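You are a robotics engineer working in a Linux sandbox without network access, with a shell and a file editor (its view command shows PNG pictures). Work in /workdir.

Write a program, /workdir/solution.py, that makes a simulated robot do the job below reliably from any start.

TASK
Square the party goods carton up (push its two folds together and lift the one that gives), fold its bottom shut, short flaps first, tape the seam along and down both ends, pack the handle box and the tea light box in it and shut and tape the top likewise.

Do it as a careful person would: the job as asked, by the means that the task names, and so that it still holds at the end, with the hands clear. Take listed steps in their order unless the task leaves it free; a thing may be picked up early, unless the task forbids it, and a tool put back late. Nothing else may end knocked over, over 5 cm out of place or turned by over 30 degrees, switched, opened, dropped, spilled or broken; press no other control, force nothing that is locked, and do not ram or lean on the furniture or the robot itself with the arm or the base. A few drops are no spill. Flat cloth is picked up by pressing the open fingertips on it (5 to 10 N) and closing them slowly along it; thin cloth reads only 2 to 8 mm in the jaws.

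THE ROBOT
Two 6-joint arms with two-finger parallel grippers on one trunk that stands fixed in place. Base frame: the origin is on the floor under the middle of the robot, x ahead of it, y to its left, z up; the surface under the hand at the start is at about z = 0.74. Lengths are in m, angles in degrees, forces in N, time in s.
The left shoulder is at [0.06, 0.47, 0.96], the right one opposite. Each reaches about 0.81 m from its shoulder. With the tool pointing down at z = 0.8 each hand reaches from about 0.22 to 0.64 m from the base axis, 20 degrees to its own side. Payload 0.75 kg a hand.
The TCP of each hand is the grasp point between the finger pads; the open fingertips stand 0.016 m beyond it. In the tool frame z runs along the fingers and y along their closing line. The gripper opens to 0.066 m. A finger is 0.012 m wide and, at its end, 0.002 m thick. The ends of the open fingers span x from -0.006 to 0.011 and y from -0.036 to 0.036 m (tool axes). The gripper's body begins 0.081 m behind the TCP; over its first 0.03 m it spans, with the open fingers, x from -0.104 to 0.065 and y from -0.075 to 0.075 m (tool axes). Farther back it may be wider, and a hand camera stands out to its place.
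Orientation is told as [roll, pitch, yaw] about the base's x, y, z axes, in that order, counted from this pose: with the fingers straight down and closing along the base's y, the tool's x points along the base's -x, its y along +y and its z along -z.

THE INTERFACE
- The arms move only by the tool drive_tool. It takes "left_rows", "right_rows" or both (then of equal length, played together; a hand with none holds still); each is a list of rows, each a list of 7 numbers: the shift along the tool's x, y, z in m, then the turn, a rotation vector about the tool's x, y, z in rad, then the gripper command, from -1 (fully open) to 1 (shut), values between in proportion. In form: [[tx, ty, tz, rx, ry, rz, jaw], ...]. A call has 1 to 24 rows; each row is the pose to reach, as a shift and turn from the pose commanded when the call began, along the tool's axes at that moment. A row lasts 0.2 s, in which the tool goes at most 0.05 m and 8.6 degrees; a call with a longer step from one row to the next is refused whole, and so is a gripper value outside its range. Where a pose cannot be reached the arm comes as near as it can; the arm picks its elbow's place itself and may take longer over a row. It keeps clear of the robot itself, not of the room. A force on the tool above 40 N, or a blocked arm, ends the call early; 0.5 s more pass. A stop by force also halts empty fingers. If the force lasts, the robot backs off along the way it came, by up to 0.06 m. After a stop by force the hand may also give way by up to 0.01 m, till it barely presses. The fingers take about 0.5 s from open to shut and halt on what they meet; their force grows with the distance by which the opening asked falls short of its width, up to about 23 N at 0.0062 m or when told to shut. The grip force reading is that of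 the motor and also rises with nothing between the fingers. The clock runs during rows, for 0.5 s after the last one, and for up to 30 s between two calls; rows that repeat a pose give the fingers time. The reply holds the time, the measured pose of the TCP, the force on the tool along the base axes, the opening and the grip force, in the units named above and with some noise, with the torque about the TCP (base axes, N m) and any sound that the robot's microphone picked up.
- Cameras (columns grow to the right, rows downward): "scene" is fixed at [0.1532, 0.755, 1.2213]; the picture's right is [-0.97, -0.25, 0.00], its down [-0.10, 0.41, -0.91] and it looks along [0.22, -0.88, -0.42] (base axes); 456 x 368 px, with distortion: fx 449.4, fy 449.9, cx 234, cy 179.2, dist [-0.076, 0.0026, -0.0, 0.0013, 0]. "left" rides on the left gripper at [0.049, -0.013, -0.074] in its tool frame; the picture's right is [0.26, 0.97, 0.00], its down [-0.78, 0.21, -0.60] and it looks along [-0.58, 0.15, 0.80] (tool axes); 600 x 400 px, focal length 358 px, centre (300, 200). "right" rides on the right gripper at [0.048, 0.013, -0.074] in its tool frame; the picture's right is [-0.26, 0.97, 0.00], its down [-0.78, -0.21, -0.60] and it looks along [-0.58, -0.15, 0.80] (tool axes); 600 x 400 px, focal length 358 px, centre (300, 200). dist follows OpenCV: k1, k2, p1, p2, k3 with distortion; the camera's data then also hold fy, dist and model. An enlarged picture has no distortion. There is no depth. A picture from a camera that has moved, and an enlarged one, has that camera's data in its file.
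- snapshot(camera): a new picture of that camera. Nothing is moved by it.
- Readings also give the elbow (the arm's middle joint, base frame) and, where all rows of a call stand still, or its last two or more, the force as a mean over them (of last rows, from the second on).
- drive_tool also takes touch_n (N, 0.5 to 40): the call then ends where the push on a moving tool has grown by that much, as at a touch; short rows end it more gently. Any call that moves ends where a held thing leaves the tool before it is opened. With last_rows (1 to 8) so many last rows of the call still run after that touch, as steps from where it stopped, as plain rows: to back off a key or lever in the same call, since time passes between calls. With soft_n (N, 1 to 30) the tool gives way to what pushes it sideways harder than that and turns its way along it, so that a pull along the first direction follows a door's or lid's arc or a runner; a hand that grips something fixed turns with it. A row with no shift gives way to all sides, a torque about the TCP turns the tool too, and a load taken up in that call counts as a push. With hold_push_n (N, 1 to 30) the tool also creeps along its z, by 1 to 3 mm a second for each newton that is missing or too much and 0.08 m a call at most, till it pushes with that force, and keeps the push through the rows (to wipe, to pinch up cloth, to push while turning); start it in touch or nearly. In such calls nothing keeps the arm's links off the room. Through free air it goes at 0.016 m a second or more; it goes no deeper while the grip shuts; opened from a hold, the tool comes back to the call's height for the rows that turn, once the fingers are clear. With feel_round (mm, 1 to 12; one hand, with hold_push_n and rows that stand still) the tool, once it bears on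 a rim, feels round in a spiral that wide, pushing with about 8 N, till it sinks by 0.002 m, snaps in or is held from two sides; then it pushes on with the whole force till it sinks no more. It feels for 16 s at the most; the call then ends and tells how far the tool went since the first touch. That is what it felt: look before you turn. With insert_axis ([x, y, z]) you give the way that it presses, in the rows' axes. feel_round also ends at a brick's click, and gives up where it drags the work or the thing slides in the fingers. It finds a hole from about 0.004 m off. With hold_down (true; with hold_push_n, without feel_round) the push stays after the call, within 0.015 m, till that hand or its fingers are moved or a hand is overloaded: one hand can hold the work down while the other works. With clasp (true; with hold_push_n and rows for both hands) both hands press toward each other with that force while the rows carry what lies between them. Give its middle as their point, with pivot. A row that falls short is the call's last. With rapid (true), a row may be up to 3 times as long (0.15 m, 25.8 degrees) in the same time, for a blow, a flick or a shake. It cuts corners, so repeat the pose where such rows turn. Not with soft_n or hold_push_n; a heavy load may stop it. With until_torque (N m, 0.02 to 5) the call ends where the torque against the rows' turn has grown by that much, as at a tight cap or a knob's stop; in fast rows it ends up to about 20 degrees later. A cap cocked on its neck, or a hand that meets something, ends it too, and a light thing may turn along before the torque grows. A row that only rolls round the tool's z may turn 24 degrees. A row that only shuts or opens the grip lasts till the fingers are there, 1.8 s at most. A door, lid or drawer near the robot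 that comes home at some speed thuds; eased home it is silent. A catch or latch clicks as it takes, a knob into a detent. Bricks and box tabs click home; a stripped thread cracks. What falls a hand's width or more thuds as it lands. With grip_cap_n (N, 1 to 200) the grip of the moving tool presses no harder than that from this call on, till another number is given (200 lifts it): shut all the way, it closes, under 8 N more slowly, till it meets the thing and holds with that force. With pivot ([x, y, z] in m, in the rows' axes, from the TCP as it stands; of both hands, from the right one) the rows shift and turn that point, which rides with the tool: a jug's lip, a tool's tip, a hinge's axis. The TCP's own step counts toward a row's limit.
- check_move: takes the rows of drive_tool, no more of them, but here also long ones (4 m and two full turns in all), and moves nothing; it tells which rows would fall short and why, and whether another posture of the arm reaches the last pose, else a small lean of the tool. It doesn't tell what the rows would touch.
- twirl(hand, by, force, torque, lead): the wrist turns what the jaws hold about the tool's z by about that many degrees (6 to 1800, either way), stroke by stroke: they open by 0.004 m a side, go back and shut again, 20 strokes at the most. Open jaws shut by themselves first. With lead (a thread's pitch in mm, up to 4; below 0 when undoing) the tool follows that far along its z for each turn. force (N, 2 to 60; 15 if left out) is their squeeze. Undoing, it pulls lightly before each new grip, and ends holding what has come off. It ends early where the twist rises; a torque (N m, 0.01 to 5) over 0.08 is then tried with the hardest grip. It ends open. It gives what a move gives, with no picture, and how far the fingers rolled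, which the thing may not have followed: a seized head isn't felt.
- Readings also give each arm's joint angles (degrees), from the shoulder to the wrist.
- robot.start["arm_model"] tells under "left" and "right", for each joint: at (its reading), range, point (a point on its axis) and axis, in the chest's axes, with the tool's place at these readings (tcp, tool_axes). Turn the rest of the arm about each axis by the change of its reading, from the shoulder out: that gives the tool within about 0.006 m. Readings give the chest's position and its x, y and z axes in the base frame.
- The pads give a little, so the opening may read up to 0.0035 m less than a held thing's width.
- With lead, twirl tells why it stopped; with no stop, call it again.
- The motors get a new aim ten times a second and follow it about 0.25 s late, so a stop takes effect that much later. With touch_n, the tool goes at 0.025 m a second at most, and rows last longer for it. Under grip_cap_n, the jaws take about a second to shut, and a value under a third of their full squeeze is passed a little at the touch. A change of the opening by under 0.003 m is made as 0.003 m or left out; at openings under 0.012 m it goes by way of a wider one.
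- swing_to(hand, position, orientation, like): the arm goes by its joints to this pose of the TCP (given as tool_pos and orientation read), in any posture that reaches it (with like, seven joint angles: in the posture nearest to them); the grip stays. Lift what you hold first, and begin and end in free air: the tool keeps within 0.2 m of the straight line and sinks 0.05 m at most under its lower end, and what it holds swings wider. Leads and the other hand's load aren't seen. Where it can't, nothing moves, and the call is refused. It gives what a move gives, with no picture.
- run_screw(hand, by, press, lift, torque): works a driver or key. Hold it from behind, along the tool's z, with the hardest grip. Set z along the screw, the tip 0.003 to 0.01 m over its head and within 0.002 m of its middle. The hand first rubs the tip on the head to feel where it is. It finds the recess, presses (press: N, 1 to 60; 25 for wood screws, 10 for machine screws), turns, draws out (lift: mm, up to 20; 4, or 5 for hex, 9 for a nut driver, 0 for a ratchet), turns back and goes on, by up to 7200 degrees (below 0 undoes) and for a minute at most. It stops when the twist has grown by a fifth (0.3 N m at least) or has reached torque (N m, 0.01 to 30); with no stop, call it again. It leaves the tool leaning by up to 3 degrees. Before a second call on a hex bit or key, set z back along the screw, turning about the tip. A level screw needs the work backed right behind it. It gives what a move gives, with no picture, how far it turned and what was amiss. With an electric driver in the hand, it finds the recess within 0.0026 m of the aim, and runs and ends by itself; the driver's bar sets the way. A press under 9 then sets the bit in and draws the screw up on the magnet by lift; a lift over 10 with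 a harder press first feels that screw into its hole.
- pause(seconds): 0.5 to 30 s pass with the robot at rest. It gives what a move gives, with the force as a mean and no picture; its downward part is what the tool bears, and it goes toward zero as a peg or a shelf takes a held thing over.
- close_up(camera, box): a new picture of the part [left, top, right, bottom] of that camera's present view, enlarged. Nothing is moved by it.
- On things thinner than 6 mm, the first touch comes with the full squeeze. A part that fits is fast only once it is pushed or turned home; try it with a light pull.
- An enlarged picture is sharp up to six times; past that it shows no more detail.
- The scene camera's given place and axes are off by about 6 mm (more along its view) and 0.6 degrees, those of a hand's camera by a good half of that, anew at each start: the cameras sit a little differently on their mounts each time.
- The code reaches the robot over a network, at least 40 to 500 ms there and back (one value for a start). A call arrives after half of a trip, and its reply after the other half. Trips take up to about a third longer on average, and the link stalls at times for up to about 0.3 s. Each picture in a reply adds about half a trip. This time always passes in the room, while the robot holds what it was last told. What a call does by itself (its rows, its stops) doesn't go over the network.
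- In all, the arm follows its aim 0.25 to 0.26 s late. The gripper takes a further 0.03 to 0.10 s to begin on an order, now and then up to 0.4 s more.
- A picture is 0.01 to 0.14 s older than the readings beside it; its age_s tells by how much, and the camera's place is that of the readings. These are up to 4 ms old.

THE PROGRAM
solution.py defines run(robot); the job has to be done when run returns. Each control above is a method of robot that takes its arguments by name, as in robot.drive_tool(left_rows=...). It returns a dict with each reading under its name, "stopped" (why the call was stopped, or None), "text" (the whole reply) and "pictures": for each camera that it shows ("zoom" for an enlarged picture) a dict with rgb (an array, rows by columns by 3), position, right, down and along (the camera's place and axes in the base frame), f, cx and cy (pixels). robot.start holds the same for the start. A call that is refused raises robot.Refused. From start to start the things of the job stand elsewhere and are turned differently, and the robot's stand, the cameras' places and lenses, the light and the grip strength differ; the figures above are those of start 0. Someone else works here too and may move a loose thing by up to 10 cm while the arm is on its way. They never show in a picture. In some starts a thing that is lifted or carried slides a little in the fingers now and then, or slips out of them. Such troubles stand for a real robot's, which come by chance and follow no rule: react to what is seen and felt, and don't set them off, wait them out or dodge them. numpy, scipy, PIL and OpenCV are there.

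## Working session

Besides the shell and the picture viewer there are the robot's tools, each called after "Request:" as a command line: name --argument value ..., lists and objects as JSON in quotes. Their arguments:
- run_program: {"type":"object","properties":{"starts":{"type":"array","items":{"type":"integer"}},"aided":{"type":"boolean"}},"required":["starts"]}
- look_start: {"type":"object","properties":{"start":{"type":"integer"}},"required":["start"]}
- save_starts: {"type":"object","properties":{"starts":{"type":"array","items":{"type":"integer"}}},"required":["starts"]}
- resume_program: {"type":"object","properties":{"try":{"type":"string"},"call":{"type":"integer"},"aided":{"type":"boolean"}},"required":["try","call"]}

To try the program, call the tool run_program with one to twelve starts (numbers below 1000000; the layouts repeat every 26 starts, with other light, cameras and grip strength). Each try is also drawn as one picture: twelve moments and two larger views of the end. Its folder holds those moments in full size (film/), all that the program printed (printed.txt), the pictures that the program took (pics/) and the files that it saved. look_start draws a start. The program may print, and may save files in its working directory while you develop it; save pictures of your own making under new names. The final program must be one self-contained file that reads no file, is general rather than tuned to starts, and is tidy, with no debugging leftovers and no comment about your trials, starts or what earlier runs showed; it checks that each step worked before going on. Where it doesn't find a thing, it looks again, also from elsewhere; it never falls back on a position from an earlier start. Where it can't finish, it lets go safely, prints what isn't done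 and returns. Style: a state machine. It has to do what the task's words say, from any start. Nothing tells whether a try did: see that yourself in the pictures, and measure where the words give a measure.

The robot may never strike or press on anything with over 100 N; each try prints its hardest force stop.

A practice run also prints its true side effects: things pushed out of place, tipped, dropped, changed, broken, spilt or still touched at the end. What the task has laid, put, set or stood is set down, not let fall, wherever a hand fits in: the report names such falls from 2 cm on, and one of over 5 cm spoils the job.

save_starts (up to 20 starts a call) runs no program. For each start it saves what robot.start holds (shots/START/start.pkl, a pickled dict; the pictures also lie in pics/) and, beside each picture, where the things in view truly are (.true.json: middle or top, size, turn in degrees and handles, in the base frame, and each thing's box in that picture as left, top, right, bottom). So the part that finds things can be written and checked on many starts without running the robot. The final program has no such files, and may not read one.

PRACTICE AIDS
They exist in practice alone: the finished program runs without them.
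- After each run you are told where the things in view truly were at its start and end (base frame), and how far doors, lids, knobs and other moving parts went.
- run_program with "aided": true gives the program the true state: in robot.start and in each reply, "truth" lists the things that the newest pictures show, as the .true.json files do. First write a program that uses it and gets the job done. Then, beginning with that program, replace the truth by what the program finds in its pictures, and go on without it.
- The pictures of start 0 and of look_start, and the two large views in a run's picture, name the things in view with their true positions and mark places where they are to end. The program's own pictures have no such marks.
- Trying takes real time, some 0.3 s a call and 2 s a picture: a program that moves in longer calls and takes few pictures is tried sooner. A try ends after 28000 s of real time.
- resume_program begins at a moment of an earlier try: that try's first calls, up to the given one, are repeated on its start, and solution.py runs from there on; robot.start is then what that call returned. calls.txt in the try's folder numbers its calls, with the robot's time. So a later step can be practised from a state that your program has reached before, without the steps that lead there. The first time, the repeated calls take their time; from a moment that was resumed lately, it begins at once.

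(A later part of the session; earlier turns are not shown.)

```bash
cd /workdir && cat src/e_gun.py
```

```text
# ---------------------------------------------------------------------------- handling the tape gun

GUN_NOSE = 0.235
ROLLER_IN_HAND = vec(0.088, 0.036, 0.21)
NEAR_LEAN = 57
LEFT_HAND_AT, LAST_START = -0.041, -0.076
LOOSE_GRIP, LIGHT_GRIP = 5, 10


def hanging(yaw, tilt=10, skew=25):
    """The hand over the middle of the table, with the gun hanging from it as if it had been picked up at yaw."""
    return Pose(vec(0.42, -0.50, 1.08), leaning(yaw - 90, tilt, -90) @ rot_y(-skew), SHUT)


LEAST_YAW, TAPING_YAW = 17, 257
SKEWED = hanging(TAPING_YAW, 20, 32)
RAISED = SKEWED._replace(p=vec(0.39, -0.39, 1.21))


def holds_gun(arms):
    return 0.018 < arms.width("right") < 0.03


def check_gun(arms):
    if not holds_gun(arms):
        raise Dropped("the tape gun is not in the hand")


class GunWork:
    """The moves that the right hand makes with the tape gun."""

    def __init__(self, arms, eyes):
        self.arms, self.eyes = arms, eyes
        self.lying = None

    @staticmethod
    def on_arc(gun, angle, rise=0.0, jaw=SHUT):
        """The hand at the handle of the gun, tipped up by angle about its nose and turned if the wrist needs it."""
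        handle = gun.point(*GUN_GRIP)
        yaw = max(gun.yaw, azimuth_of(handle - SHOULDER["right"]) + 9)
        along = GUN_NOSE * (1 - cosd(angle)) - GUN_GRIP[2] * sind(angle)
        z = GUN_NOSE * sind(angle) + GUN_GRIP[2] * cosd(angle)
        return Pose(Place(*handle[:2], yaw).point(along, 0, TABLE + z + rise), leaning(yaw + 180, angle / 3, 180), jaw)

    def hover(self, gun):
        """Looks at the lying gun from just over its handle; returns where it lies and the correction of the aim."""
        arms = self.arms
        arms.swing(right=self.on_arc(gun, 0, 0.16, OPEN))
        for _ in range(4):
            arms.move(right=self.on_arc(gun, 0, 0.09, OPEN))
            trim = arms.settle(right=self.on_arc(gun, 0, 0.09, OPEN))["right"]
            before, gun = gun, self.eyes.gun_below(gun)
            if before.distance(gun) < 0.015:
                break
        return gun, trim

    def grip_handle(self, gun, trim):
        arms = self.arms
        arms.move(right=[shifted(self.on_arc(gun, 0, rise, OPEN), trim) for rise in (0.05, 0.002)], step=0.015)
        arms.grip("right", SHUT, hold=6, grip_cap_n=LOOSE_GRIP)
        self.lying = gun
        check_gun(arms)

    def take(self, gun, trim):
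        """Lifts the handle, so that the gun swings down in the loose grip, and then the whole gun."""
        arms = self.arms
        self.grip_handle(gun, trim)
        arms.move(right=[shifted(self.on_arc(gun, angle, 0.006), trim) for angle in range(5, 51, 5)],
                  step=0.015, hold=0)
        arms.grip("right", SHUT, grip_cap_n=200)
        arms.move(right=shifted(self.on_arc(gun, 60, 0.07), vec(-0.03, 0, 0)), step=0.02, turn=4)
        check_gun(arms)

    def put_back(self, gun, roller):
        """Sets the gun's nose on the table and lowers the handle; roller tells how far it hangs out of the hand."""
        arms, steep = self.arms, 58
        slide = np.clip(math.hypot(roller[0], roller[2]) - (GUN_ROLLER - GUN_GRIP)[0], -0.03, 0.03)
        gun = Place(*gun.point(-slide)[:2], gun.yaw)
        arms.move(right=shifted(self.on_arc(gun, steep, 0.07), vec(-0.03, 0, 0)), step=0.025, turn=5)
        check_gun(arms)
        arms.move(right=self.on_arc(gun, steep, 0.0), step=0.015, hold=0)
        arms.move(right=[self.on_arc(gun, angle, 0.002) for angle in np.linspace(steep, 0, 10)[1:-1]]
                  + [self.on_arc(gun, 0, -0.002)], step=0.015, hold=2, grip_cap_n=LIGHT_GRIP)
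        self.let_go(gun)

    def let_go(self, gun):
        self.arms.grip("right", OPEN, grip_cap_n=200)
        self.arms.move(right=self.on_arc(gun, 0, 0.14, OPEN), step=0.025)

    def lay_down(self):
        """Lays the gun, if it is in the hand, where it was just taken."""
        if holds_gun(self.arms):
            self.put_back(self.lying, ROLLER_IN_HAND)

    def move_to(self, gun, trim, goal):
        """Slides the lying gun to goal by its handle, or carries it there if it has far to turn."""
        if abs(gun.yaw - goal.yaw) > 50:
            self.take(gun, trim)
            self.turn(gun.yaw, goal.yaw)
            self.put_back(goal, ROLLER_IN_HAND)
            return
        self.grip_handle(gun, trim)
        self.arms.grip("right", SHUT, grip_cap_n=200)
        self.arms.move(right=[shifted(self.on_arc(gun.toward(goal, share), 0, 0.002), trim)
                              for share in np.linspace(0, 1, 6)], step=0.012, turn=4)
        self.let_go(goal)

    def turn(self, start, end):
        """Turns the gun between two yaws while it hangs plumb, so that its weight stays steady in the fingers."""
        yaws = np.linspace(max(start, LEAST_YAW), max(end, LEAST_YAW), 2 + int(abs(end - start) / 20))
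        self.arms.move(right=[hanging(yaw) for yaw in yaws], step=0.025, turn=5)

    def carry_out(self, gun):
        """Takes the gun toward the carton and lets it swing plumb under the skewed hand."""
        self.turn(gun.yaw, TAPING_YAW)
        self.arms.move(right=SKEWED, turn=5)
        self.arms.grip("right", SHUT, hold=4, grip_cap_n=LIGHT_GRIP)
        self.arms.grip("right", SHUT, grip_cap_n=200)
        self.arms.move(right=RAISED, step=0.025)

    def carry_back(self, gun):
        if self.arms.pose("right").p[1] > SKEWED.p[1] + 0.05:
            self.arms.move(right=RAISED, step=0.025, turn=5)
        self.turn(TAPING_YAW, gun.yaw)


class Taping:
    """One run of the held gun up the far wall, along the seam and down the near wall.

    A stage is the roller's aim along the seam, its height over the top, and the lean of the gun toward the near end.
    The tape is heard to rip off its roll as it sticks, some three times on the way over a wall.
    """

    def __init__(self, arms, eyes, carton, end, rips):
        self.arms, self.eyes, self.carton, self.end, self.rips = arms, eyes, carton, end, rips
        self.roller, self.trim, self.drift = ROLLER_IN_HAND, np.zeros(3), np.zeros(2)
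        self.along = self.first = self.depth = self.wall_at = self.edge_at = 0.0
        self.part, self.misses = "far", 0

    def pose(self, along, z, lean):
        """The hand's pose that has the gun hanging in the seam's plane at a stage."""
        skew = math.degrees(math.atan2(self.roller[0], self.roller[2]))
        offset = math.degrees(math.asin(unit(self.roller)[1]))
        aim = self.carton.point(*(vec(along, 0, TOP[self.end] + z) + self.trim))
        for more in range(16):
            axes = leaning(self.carton.yaw, lean + offset + more, -90) @ rot_y(-skew)
            pose = Pose(aim - axes @ self.roller, axes, SHUT)
            if stretch("right", pose) < 0.596:
                break
        return pose

    def read(self):
        """Where the arm's readings put the roller, in the carton's frame."""
        hand = self.arms.pose("right")
        return self.carton.local(hand.p + hand.R @ self.roller - TOP[self.end] * UP)

    def where(self):
        return self.read()[:2] + self.drift

    def go(self, along, z, lean):
        """Goes to a stage and returns the torque that pries the gun up."""
        self.arms.move(right=self.pose(along, z, lean), step=0.01)
        self.rips[self.part] += "rip" in self.arms.listen()
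        check_gun(self.arms)
        return self.arms.torque("right") @ heading(self.carton.yaw + 90)

    def line_up(self):
        """Brings the roller over the far end of the seam and measures where it is in the hand."""
        arms, hover = self.arms, vec(-0.165, 0, 0.032)
        arms.move(right=self.pose(-0.15, 0.06, 25), step=0.025, turn=5)
        for swing in (0, 12, -12, 0, 24, -24):
            arms.move(right=self.pose(hover[0], hover[2], 15), step=0.015, hold=2)
            check_gun(arms)
            hand, lag, before = arms.pose("right"), hover + self.trim - self.read(), self.roller
            try:
                seen = self.eyes.roller(self.carton, self.end, self.roller)
            except Unseen:
                self.roller, self.trim = rot_y(swing) @ ROLLER_IN_HAND, 0.01 * UP
                continue
            self.roller, self.trim = (seen - hand.p) @ hand.R, lag * (0.5, 1, 0.5)
            change = hand.R @ (self.roller - before) @ rot_z(self.carton.yaw)
            if np.linalg.norm(change / (0.025, 0.012, 0.018)) < 1:
                self.roller = 0.7 * self.roller + 0.3 * before
                return
        raise Trouble("the roller is not found over the seam")

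    def watch(self, find):
        """Learns from the left hand's picture how far the roller has drifted from the readings."""
        try:
            seen = find(self.carton, self.end, self.where()[0])
        except Unseen:
            self.misses += 1
            if self.misses > 2:
                raise
            return
        self.drift, self.misses = self.drift + np.clip(seen - self.where(), (-0.012, -0.03), (0.012, 0.03)), 0
        if abs(self.drift[1]) > 0.05:
            raise Trouble("the gun has slipped in the hand")

    def wall(self, part, roll):
        """Rolls over a wall, and again to either side till the tape was heard to stick there."""
        self.part = part
        for shift in (0, 0.011, -0.011, 0.022, -0.022):
            roll(shift)
            if self.rips[part] >= 3 or (self.rips[part] == 2 and shift < 0):
                break

    def up_far_wall(self, shift):
        """Rolls up the wall and on till the roller is felt to pass its edge, which tells the top's height.

        Down the wall the gun has to hang plumb, or its plate is in the way. The wrist has play, so the
        roller only presses once the hand aims well into the carton, and then the arm gives sideways.
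        """
        wall = -HALF_LENGTH - ROLLER_RADIUS

        def on_wall(carton, end, along):
            return vec(along, self.eyes.roller_ahead(carton, end, wall)[1])

        self.go(wall - 0.03, 0.025, 11)
        self.go(wall - 0.02, -0.054, 3)
        self.watch(self.eyes.roller_ahead)
        free, self.along = self.trim[1] + shift - self.where()[1], wall + 0.034
        self.trim[1] = free - 0.013
        for z, lean in ((-0.054, -5), (-0.038, -3), (-0.022, 0), (-0.009, 3)):
            for _ in range(4):
                torque = self.go(self.along, z, lean)
                self.watch(on_wall)
                off = self.where()[1] - shift
                self.trim[1] -= np.clip(0.8 * off, -0.012, 0.012)
                self.along = min(self.along + np.clip(0.012 * (0.95 - torque), -0.008, 0.008), wall + 0.08)
                if torque > 0.55 and abs(off) < 0.008:
                    break
        self.wall_at = self.read()[0]
        for z in np.arange(0.001, 0.052, 0.007):
            if self.go(self.along, z, 6 + 200 * z) < 0.1 and self.along - self.read()[0] < 0.012:
                self.trim[1], self.edge_at = free - shift, self.read()[2]
                return
        raise Trouble("the roller does not pass the far wall's edge")

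    def over_far_edge(self):
        """Tapes the first of the seam, as far as the left hand leaves room."""
        self.part, self.depth = "top", 0.004
        self.trim[2] += np.clip(0.6 * (self.edge_at - ROLLER_RADIUS - 0.001), -0.008, 0.008)
        self.first = float(np.clip(self.wall_at + 0.005, -0.115, LAST_START))
        self.go(self.first, ROLLER_RADIUS + 0.008, 12)
        self.watch(self.eyes.roller_ahead)
        self.set_down(self.first)
        self.roll_till(lambda: self.along >= LEFT_HAND_AT, self.eyes.roller_ahead, LEFT_HAND_AT)
        self.drift[0] = -0.022

    def on_top(self):
        lean = float(np.interp(self.along, (-0.08, -0.04, 0.1), (17, 19, NEAR_LEAN)))
        return self.along, np.interp(lean, (19, 40, NEAR_LEAN), (-0.008, -0.024, -0.027)) - self.depth, lean

    def set_down(self, along):
        """Lifts the roller, which does not shift sideways while it presses, and sets it down on the seam."""
        self.along, off = along, self.where()[1]
        lean = self.on_top()[2]
        self.go(along, ROLLER_RADIUS + 0.01, lean)
        self.trim[1] -= off
        self.go(along, ROLLER_RADIUS + 0.008, lean)
        self.go(along + 0.016, ROLLER_RADIUS - 0.008, lean)
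        self.along += 0.03

    def roll_till(self, arrived, find=None, limit=0.2):
        """Rolls along the top, with the torque showing a firm press and the roller on the seam."""
        for _ in range(24):
            self.along = min(self.along, limit)
            stage = self.on_top()
            torque = self.go(*stage)
            self.depth += np.clip(0.012 * (0.6 + 0.006 * stage[2] - torque), -0.006, 0.006)
            self.depth = float(np.clip(self.depth, -0.006, 0.03))
            if find:
                self.watch(find)
            lag, _, lift = self.read() - vec(self.along, 0, stage[1])
            if lag < -0.036 or (torque > 0.45 and lift < 0.008 and self.along < -0.05):
                self.first = min(self.first + 0.012, LAST_START)
                self.set_down(min(max(self.first, self.along - 0.03), limit - 0.03))
            elif abs(self.where()[1]) > 0.01:
                self.set_down(max(self.first, self.along - 0.05))
            else:
                self.trim[1] -= 0.5 * self.where()[1]
                if torque > 0.25 and arrived():
                    return
                self.along += 0.017 * (torque > 0.25)
        raise Trouble("the roller does not get along the seam")

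    def roll_to(self, goal, find=None):
        self.along += 0.017
        self.roll_till(lambda: self.where()[0] > goal, find)

    def off_near_edge(self):
        """Rolls on till the gun drops off the near edge, which draws the tape down the wall."""
        for _ in range(10):
            self.along += 0.008
            if self.go(*self.on_top()) < -0.1:
                return
        raise Trouble("the roller does not come to the carton's near edge")

    def up_near_wall(self, shift):
        """Presses the tape on low down, gently so that the carton stays, and rolls up and off the wall."""
        self.go(self.along, -0.02, NEAR_LEAN)
        self.trim[1] -= self.where()[1] - 0.008 - shift
        for along in self.along - np.arange(0.014, 0.1, 0.007):
            self.go(along, -0.02, NEAR_LEAN)
            if self.read()[0] - along > 0.011:
                break
        else:
            raise Trouble("the roller does not meet the near wall")
        wall = self.read()[0]
        for z in (-0.02, -0.034, *np.arange(-0.016, 0.05, 0.012)):
            torque = self.go(wall - 0.021, z, NEAR_LEAN)
            if z > 0 and (self.rips["near"] >= 3 or torque > -0.7):
                break
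        self.along = wall + 0.03
        self.go(self.along, z, NEAR_LEAN)

    def cut(self):
        """Draws the gun away till the tape breaks on its blade."""
        self.go(0.19, 0.07, 46)
        self.arms.move(right=self.pose(0.05, 0.1, 36), step=0.025, turn=5)

    def withdraw(self):
        """Takes the gun off the carton from wherever it is."""
        hand, (along, _, z) = self.arms.pose("right", SHUT), self.read()
        aside = shifted(hand, (z < 0.01) * math.copysign(0.03, along) * heading(self.carton.yaw))
        path = [drawn_in("right", pose) for pose in (aside, shifted(aside, max(0, 0.07 - z) * UP))]
        path = [pose for pose in path if posture("right", pose) is not None]
        self.arms.move(right=path + [RAISED], step=0.015, turn=5)
```

```bash
cd /workdir && ls runs | grep '^145' && for s in 130 133 147; do echo == $s; cat runs/145_start$s/log.txt | cut -c1-220 | tail -n 45; done
```

```text
145_start130
145_start132
145_start133
145_start134
145_start135
145_start136
145_start139
145_start140
145_start141
145_start142
145_start145
145_start147
== 130
recover: the right hand cannot reach [ 0.463 -0.207  1.025]
== [521] bottom recover t=906
   left [0.3024 0.2995 1.194 ] [25.6, -13.9, 0.0, 80.4, 14.7, 103.7, -49.5] [1.5, -0.5, 0.5] 0.066
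   right [ 0.5498 -0.152   0.7675] [33.0, 64.8, 0.0, 38.0, 0.0, 78.7, -10.7] [-3.2, -2.4, 1.4] 0.0221
   !! ('the right hand cannot reach [ 0.463 -0.207  1.025]',) [('recover', 2198), ('free_hands', 2189), ('lay_down', 1602), ('put_back', 1588)]
recover: the right hand cannot reach [ 0.463 -0.207  1.025]
== [521] bottom recover t=906
   left [0.3024 0.2995 1.194 ] [25.6, -13.9, 0.0, 80.4, 14.7, 103.7, -49.5] [1.5, -0.5, 0.5] 0.066
   right [ 0.5498 -0.152   0.7675] [33.0, 64.8, 0.0, 38.0, 0.0, 78.7, -10.7] [-3.2, -2.4, 1.4] 0.0221
   !! ('the right hand cannot reach [ 0.463 -0.207  1.025]',) [('recover', 2198), ('free_hands', 2189), ('lay_down', 1602), ('put_back', 1588)]
recover: the right hand cannot reach [ 0.463 -0.207  1.025]
== [521] bottom recover t=906
   left [0.3024 0.2995 1.194 ] [25.6, -13.9, 0.0, 80.4, 14.7, 103.7, -49.5] [1.5, -0.5, 0.5] 0.066
   right [ 0.5498 -0.152   0.7675] [33.0, 64.8, 0.0, 38.0, 0.0, 78.7, -10.7] [-3.2, -2.4, 1.4] 0.0221
   !! ('the right hand cannot reach [ 0.463 -0.207  1.025]',) [('recover', 2198), ('free_hands', 2189), ('lay_down', 1602), ('put_back', 1588)]
recover: the right hand cannot reach [ 0.463 -0.207  1.025]
== [521] bottom recover t=906
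   left [0.3024 0.2995 1.194 ] [25.6, -13.9, 0.0, 80.4, 14.7, 103.7, -49.5] [1.5, -0.5, 0.5] 0.066
   right [ 0.5498 -0.152   0.7675] [33.0, 64.8, 0.0, 38.0, 0.0, 78.7, -10.7] [-3.2, -2.4, 1.4] 0.0221
   !! ('the right hand cannot reach [ 0.463 -0.207  1.025]',) [('recover', 2198), ('free_hands', 2189), ('lay_down', 1602), ('put_back', 1588)]
recover: the right hand cannot reach [ 0.463 -0.207  1.025]
== [521] bottom recover t=906
   left [0.3024 0.2995 1.194 ] [25.6, -13.9, 0.0, 80.4, 14.7, 103.7, -49.5] [1.5, -0.5, 0.5] 0.066
   right [ 0.5498 -0.152   0.7675] [33.0, 64.8, 0.0, 38.0, 0.0, 78.7, -10.7] [-3.2, -2.4, 1.4] 0.0221
   !! ('the right hand cannot reach [ 0.463 -0.207  1.025]',) [('recover', 2198), ('free_hands', 2189), ('lay_down', 1602), ('put_back', 1588)]
recover: the right hand cannot reach [ 0.463 -0.207  1.025]
== [521] bottom recover t=906
   left [0.3024 0.2995 1.194 ] [25.6, -13.9, 0.0, 80.4, 14.7, 103.7, -49.5] [1.5, -0.5, 0.5] 0.066
   right [ 0.5498 -0.152   0.7675] [33.0, 64.8, 0.0, 38.0, 0.0, 78.7, -10.7] [-3.2, -2.4, 1.4] 0.0221
   !! ('the right hand cannot reach [ 0.463 -0.207  1.025]',) [('recover', 2198), ('free_hands', 2189), ('lay_down', 1602), ('put_back', 1588)]
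recover: the right hand cannot reach [ 0.463 -0.207  1.025]
== [521] bottom recover t=906
   left [0.3024 0.2995 1.194 ] [25.6, -13.9, 0.0, 80.4, 14.7, 103.7, -49.5] [1.5, -0.5, 0.5] 0.066
   right [ 0.5498 -0.152   0.7675] [33.0, 64.8, 0.0, 38.0, 0.0, 78.7, -10.7] [-3.2, -2.4, 1.4] 0.0221
   !! ('the right hand cannot reach [ 0.463 -0.207  1.025]',) [('recover', 2198), ('free_hands', 2189), ('lay_down', 1602), ('put_back', 1588)]
recover: the right hand cannot reach [ 0.463 -0.207  1.025]
== [521] bottom recover t=906
   left [0.3024 0.2995 1.194 ] [25.6, -13.9, 0.0, 80.4, 14.7, 103.7, -49.5] [1.5, -0.5, 0.5] 0.066
   right [ 0.5498 -0.152   0.7675] [33.0, 64.8, 0.0, 38.0, 0.0, 78.7, -10.7] [-3.2, -2.4, 1.4] 0.0221
   !! ('the right hand cannot reach [ 0.463 -0.207  1.025]',) [('recover', 2198), ('free_hands', 2189), ('lay_down', 1602), ('put_back', 1588)]
recover: the right hand cannot reach [ 0.463 -0.207  1.025]
== [521] bottom recover t=906
   left [0.3024 0.2995 1.194 ] [25.6, -13.9, 0.0, 80.4, 14.7, 103.7, -49.5] [1.5, -0.5, 0.5] 0.066
   right [ 0.5498 -0.152   0.7675] [33.0, 64.8, 0.0, 38.0, 0.0, 78.7, -10.7] [-3.2, -2.4, 1.4] 0.0221
END bottom recover ['tape the bottom', 'pack the handle box', 'pack the tea light box', 'fold the top shut', 'tape the top', 'put the tape gun back']
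== 133
   !! ('the right hand cannot reach [ 0.563 -0.783  0.929]',) [('check_gun_home', 2128), ('hover', 1557), ('swing', 329)]
check_gun_home: the right hand cannot reach [ 0.563 -0.783  0.929]
== [423] bottom recover t=816
   left [0.3004 0.3    1.1961] [25.4, -14.6, 0.0, 80.7, 15.0, 103.4, -49.8] [-0.1, -0.3, -0.6] 0.066
   right [ 0.456  -0.4084  1.0849] [15.7, 4.5, 0.0, 81.0, -13.8, 89.8, 69.8] [-1.1, 0.3, 2.8] 0.0658
== [426] bottom check_gun_home t=825
   [429] gun (610 -674 58.2) sup 0.69
   !! ('the right hand cannot reach [ 0.57  -0.788  0.929]',) [('check_gun_home', 2128), ('hover', 1557), ('swing', 329)]
check_gun_home: the right hand cannot reach [ 0.57  -0.788  0.929]
== [429] bottom recover t=830
   left [0.3004 0.2999 1.1961] [25.4, -14.6, 0.0, 80.7, 15.0, 103.4, -49.8] [-1.4, -0.4, -0.2] 0.066
   right [ 0.4538 -0.4069  1.0852] [16.0, 4.2, 0.0, 81.2, -13.9, 90.0, 70.3] [-1.3, -1.1, 1.5] 0.0658
== [432] bottom check_gun_home t=839
== [432] bottom check_tape t=839
   [436] standing (335 -143 157.4) skew -2 short [89. 90.] long [54. 52.] |  sup 0.78 0.89
rips {'far': 2}
== [436] bottom turn_for_taping t=841
   [440] standing (336 -139 158.0) skew -1 short [88. 92.] long [55. 52.] |  sup 0.58 0.80 0.82 0.69
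== [440] bottom fold_long_flaps t=844
   [454] standing (332 -143 161.0) skew -2 short [88. 84.] long [96. 88.] |  sup 0.85 0.41
      seam -2 0.0 0.11
   [455] seam_closed True sup 0.75 0.72 0.72
== [455] bottom take_gun t=877
   [458] gun (558 -688 48.5) sup 0.67
   [465] gun_below UNSEEN sup 0.59 0.95
take_gun: the tape gun is not seen
== [465] bottom recover t=897
   left [ 0.2591 -0.1083  0.9678] [76.0, 37.0, 0.0, 57.2, -17.8, 61.8, 37.3] [0.0, 4.8, 18.7] 0.0658
   right [ 0.5014 -0.7934  0.8597] [-36.2, 46.2, 0.0, 56.3, 0.0, 78.5, 95.1] [-0.4, 1.5, 2.1] 0.0658
== [471] bottom take_gun t=912
   [474] gun (563 -693 49.0) sup 0.65
   [479] gun_below UNSEEN sup 0.71 0.95
take_gun: the tape gun is not seen
== [479] bottom recover t=927
   left [ 0.259  -0.1087  0.9678] [76.0, 37.0, 0.0, 57.1, -17.7, 61.8, 37.4] [-0.4, 1.3, 19.8] 0.0658
   right [ 0.5055 -0.7996  0.8594] [-36.5, 48.2, 0.0, 52.6, 0.0, 80.3, 94.4] [-10.7, 7.6, -1.5] 0.0658
== [486] bottom take_gun t=944
   [489] gun (577 -683 52.9) sup 0.63
   [494] gun_below (560 -699 51.8) sup 0.94 0.94
   [500] gun_below UNSEEN sup 0.73 0.93
take_gun: the tape gun is not seen
== [500] bottom recover t=966
   left [ 0.2589 -0.109   0.968 ] [76.1, 37.1, 0.0, 57.1, -17.7, 61.7, 37.5] [-0.2, 2.5, 20.0] 0.0658
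   right [ 0.5136 -0.8006  0.8609] [-36.4, 51.7, 0.0, 45.7, 1.0, 85.0, 91.5] [-11.7, 19.4, -7.0] 0.0658
END bottom recover ['tape the bottom', 'pack the handle box', 'pack the tea light box', 'fold the top shut', 'tape the top', 'put the tape gun back']
== 147
   left [ 0.3233 -0.0804  0.8824] [69.5, 41.0, 0.0, 66.6, -20.6, 49.8, 41.6] [-1.5, 5.5, 22.1] 0.066
   right [ 0.6155 -0.6112  0.8604] [-14.2, 54.2, 0.0, 41.0, -0.2, 85.8, 100.9] [-4.3, 0.7, 1.3] 0.066
== [607] top take_gun t=1031
   [610] gun (644 -489 64.7) sup 0.54
   [614] gun_below UNSEEN sup 0.00 0.00
take_gun: the tape gun is not seen
== [614] top recover t=1043
   left [ 0.3235 -0.0808  0.882 ] [69.5, 41.0, 0.0, 66.6, -20.7, 49.6, 41.8] [-2.6, 7.8, 24.0] 0.066
   right [ 0.6172 -0.6071  0.8593] [-13.8, 54.8, 0.0, 40.0, 0.0, 86.5, 101.5] [-15.2, 3.3, -0.3] 0.066
== [621] top take_gun t=1058
   [624] gun (645 -488 65.8) sup 0.55
   [629] gun_below UNSEEN sup 0.00 0.00
take_gun: the tape gun is not seen
== [629] top recover t=1071
   left [ 0.3236 -0.0812  0.882 ] [69.5, 41.0, 0.0, 66.6, -20.7, 49.6, 41.8] [-2.3, 6.4, 22.9] 0.066
   right [ 0.6205 -0.6069  0.8594] [-13.7, 55.8, 0.0, 38.0, 0.0, 87.3, 100.5] [-15.0, 3.2, -1.3] 0.066
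== [636] top take_gun t=1086
   [639] gun (643 -489 70.9) sup 0.52
   !! ('the right hand cannot reach [ 0.629 -0.609  0.929]',) [('take_gun', 2079), ('hover', 1557), ('swing', 329)]
take_gun: the right hand cannot reach [ 0.629 -0.609  0.929]
== [639] top recover t=1091
   left [ 0.3237 -0.081   0.8823] [69.5, 41.0, 0.0, 66.5, -20.7, 49.5, 41.9] [-3.0, 4.7, 22.6] 0.066
   right [ 0.4968 -0.228   1.0806] [34.9, 33.5, 0.0, 37.7, -15.7, 108.9, 84.4] [-5.7, -4.4, -2.6] 0.066
== [641] top take_gun t=1098
   [644] gun (644 -492 65.8) sup 0.55
   [649] gun_below UNSEEN sup 0.00 0.00
take_gun: the tape gun is not seen
== [649] top recover t=1111
   left [ 0.3237 -0.0812  0.8823] [69.5, 41.0, 0.0, 66.5, -20.8, 49.5, 41.9] [-1.7, 4.4, 22.0] 0.066
   right [ 0.6196 -0.6099  0.8589] [-14.0, 55.7, 0.0, 38.4, 0.0, 87.0, 100.0] [-16.2, 3.2, -0.2] 0.066
== [656] top take_gun t=1125
   [659] gun (642 -492 65.4) sup 0.53
   [664] gun_below UNSEEN sup 0.00 0.00
take_gun: the tape gun is not seen
== [664] top recover t=1138
   left [ 0.3238 -0.0814  0.8823] [69.5, 41.1, 0.0, 66.5, -20.8, 49.4, 41.9] [-0.7, 4.0, 22.0] 0.066
   right [ 0.6164 -0.6098  0.8587] [-14.1, 54.5, 0.0, 40.7, -0.1, 85.8, 100.5] [-14.6, 3.0, -0.1] 0.066
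== [671] top take_gun t=1153
   [674] gun (643 -488 67.4) sup 0.52
   [681] gun_below UNSEEN sup 0.00 0.00
take_gun: the tape gun is not seen
== [681] top recover t=1168
   left [ 0.3238 -0.0819  0.8821] [69.5, 41.1, 0.0, 66.5, -20.8, 49.4, 41.9] [-1.0, 3.7, 20.9] 0.066
   right [ 0.6215 -0.6063  0.8603] [-13.6, 56.9, 0.0, 35.7, -0.1, 89.0, 99.0] [-11.7, 2.4, -0.9] 0.066
END top recover ['tape the top', 'put the tape gun back']
```

```bash
cd /workdir && for s in 130 133 140 147; do echo == $s; grep -n -B3 -A1 "left the tool\|not in the hand\|held thing" runs/145_start$s/log.txt | cut -c1-240 | head -n 40; done; ls runs/145_start130 | head -n 30; sed -n 1,5p runs/145_start130/trace.txt | cut -c1-300
```

```text
== 130
57-   [222] gun (391 -629 12.1) sup 0.85
58-   [229] gun_below (412 -617 10.2) sup 0.93 0.93
59-   [234] gun_below (412 -616 9.9) sup 0.94 0.94
60:   !! ('stopped in row 14 (right hand): the held thing left the tool',) [('take_gun', 2080), ('take', 1577), ('drive', 315)]
61:take_gun: stopped in row 14 (right hand): the held thing left the tool
62-== [237] bottom recover t=410
--
176-   [476] roller_on_top (28 -1) sup 0.70 0.69 0.70
177-== [484] bottom tape_near_end t=838
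178-== [504] bottom return_gun t=868
179:   !! ('stopped in row 14 (right hand): the held thing left the tool',) [('return_gun', 2115), ('carry_back', 1632), ('drive', 315)]
180:return_gun: stopped in row 14 (right hand): the held thing left the tool
181-== [505] bottom recover t=871
== 133
56-   [225] gun (607 -618 30.5) sup 0.68
57-   [232] gun_below (566 -649 31.9) sup 0.93 0.82
58-   [236] gun_below (572 -642 32.5) sup 0.95 0.95
59:   !! ('stopped in row 15 (right hand): the held thing left the tool',) [('take_gun', 2080), ('take', 1577), ('drive', 315)]
60:take_gun: stopped in row 15 (right hand): the held thing left the tool
61-== [239] bottom recover t=445
== 140
97-   [273] roller_on_top (34 5) sup 0.71 0.72 0.70
98-== [280] bottom tape_near_end t=505
99-== [300] bottom return_gun t=536
100:   !! ('stopped in row 9 (right hand): the held thing left the tool',) [('return_gun', 2115), ('carry_back', 1633), ('turn', 1620), ('drive', 315)]
101:return_gun: stopped in row 9 (right hand): the held thing left the tool
102-== [302] bottom recover t=543
== 147
5-park handle box Place(x=np.float64(0.3293533567538273), y=np.float64(0.1610877641983268), yaw=np.float64(39.04674213163789)) Grasp(flip=0, pitch=10, roll=0, skew=0, offset=0) Place(x=0.34, y=np.float64(0.3215999572984353), yaw=0)
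6-   [11] box_below h(324 162 39.3) sup 0.96 0.96
7-   [14] box_below h(321 162 38.8) sup 0.96 0.96
8:   !! ('stopped in row 5 (left hand): the held thing left the tool',) [('make_room', 1943), ('park', 1961), ('pick', 1409), ('drive', 315)]
9:make_room: stopped in row 5 (left hand): the held thing left the tool
10-== [18] bottom recover t=29
--
109-   [300] roller_on_top (31 -6) sup 0.68 0.68 0.68
110-== [307] bottom tape_near_end t=502
111-== [326] bottom return_gun t=530
112:   !! ('stopped in row 11 (right hand): the held thing left the tool',) [('return_gun', 2115), ('carry_back', 1633), ('turn', 1620), ('drive', 315)]
113:return_gun: stopped in row 11 (right hand): the held thing left the tool
114-== [328] bottom recover t=537
at_000_survey.pkl
at_003_make_room.pkl
at_027_make_room.pkl
at_051_make_room.pkl
at_055_place_blank.pkl
at_074_place_blank.pkl
at_088_place_blank.pkl
at_092_square_up.pkl
at_115_stand_up.pkl
at_129_check_standing.pkl
at_133_break_short_flaps.pkl
at_152_break_short_flaps.pkl
at_156_crease_short_flaps.pkl
at_166_check_short_flaps.pkl
at_170_turn_for_taping.pkl
at_181_turn_for_taping.pkl
at_200_turn_for_taping.pkl
at_204_fold_long_flaps.pkl
at_219_take_gun.pkl
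at_237_recover.pkl
at_243_take_gun.pkl
at_264_tape_far_end.pkl
at_297_tape_seam.pkl
at_321_tape_near_end.pkl
at_338_recover.pkl
at_344_return_gun.pkl
at_353_check_gun_home.pkl
at_368_check_tape.pkl
at_372_turn_for_taping.pkl
at_385_turn_for_taping.pkl
[1] see:1902 r (336 -322 1070) d(1 2 -1) F(5 3 1) w66   
[4] see:1902 l (345 440 1068) d(2 2 -3) F(6 -1 2) w66 r (343 -162 1070) d(-0 -4 -1) F(-5 -5 -3) w66   
[8] pick:1387 l (259 197 877) d(4 -2 5) F(-0 -1 3) w66   
[9] pick:1390 l (259 197 877) d(3 -2 5) F(-0 0 2) w66   
[10] pick:1391 l (256 199 872) d(4 -2 4) F(1 -1 3) w66   
```

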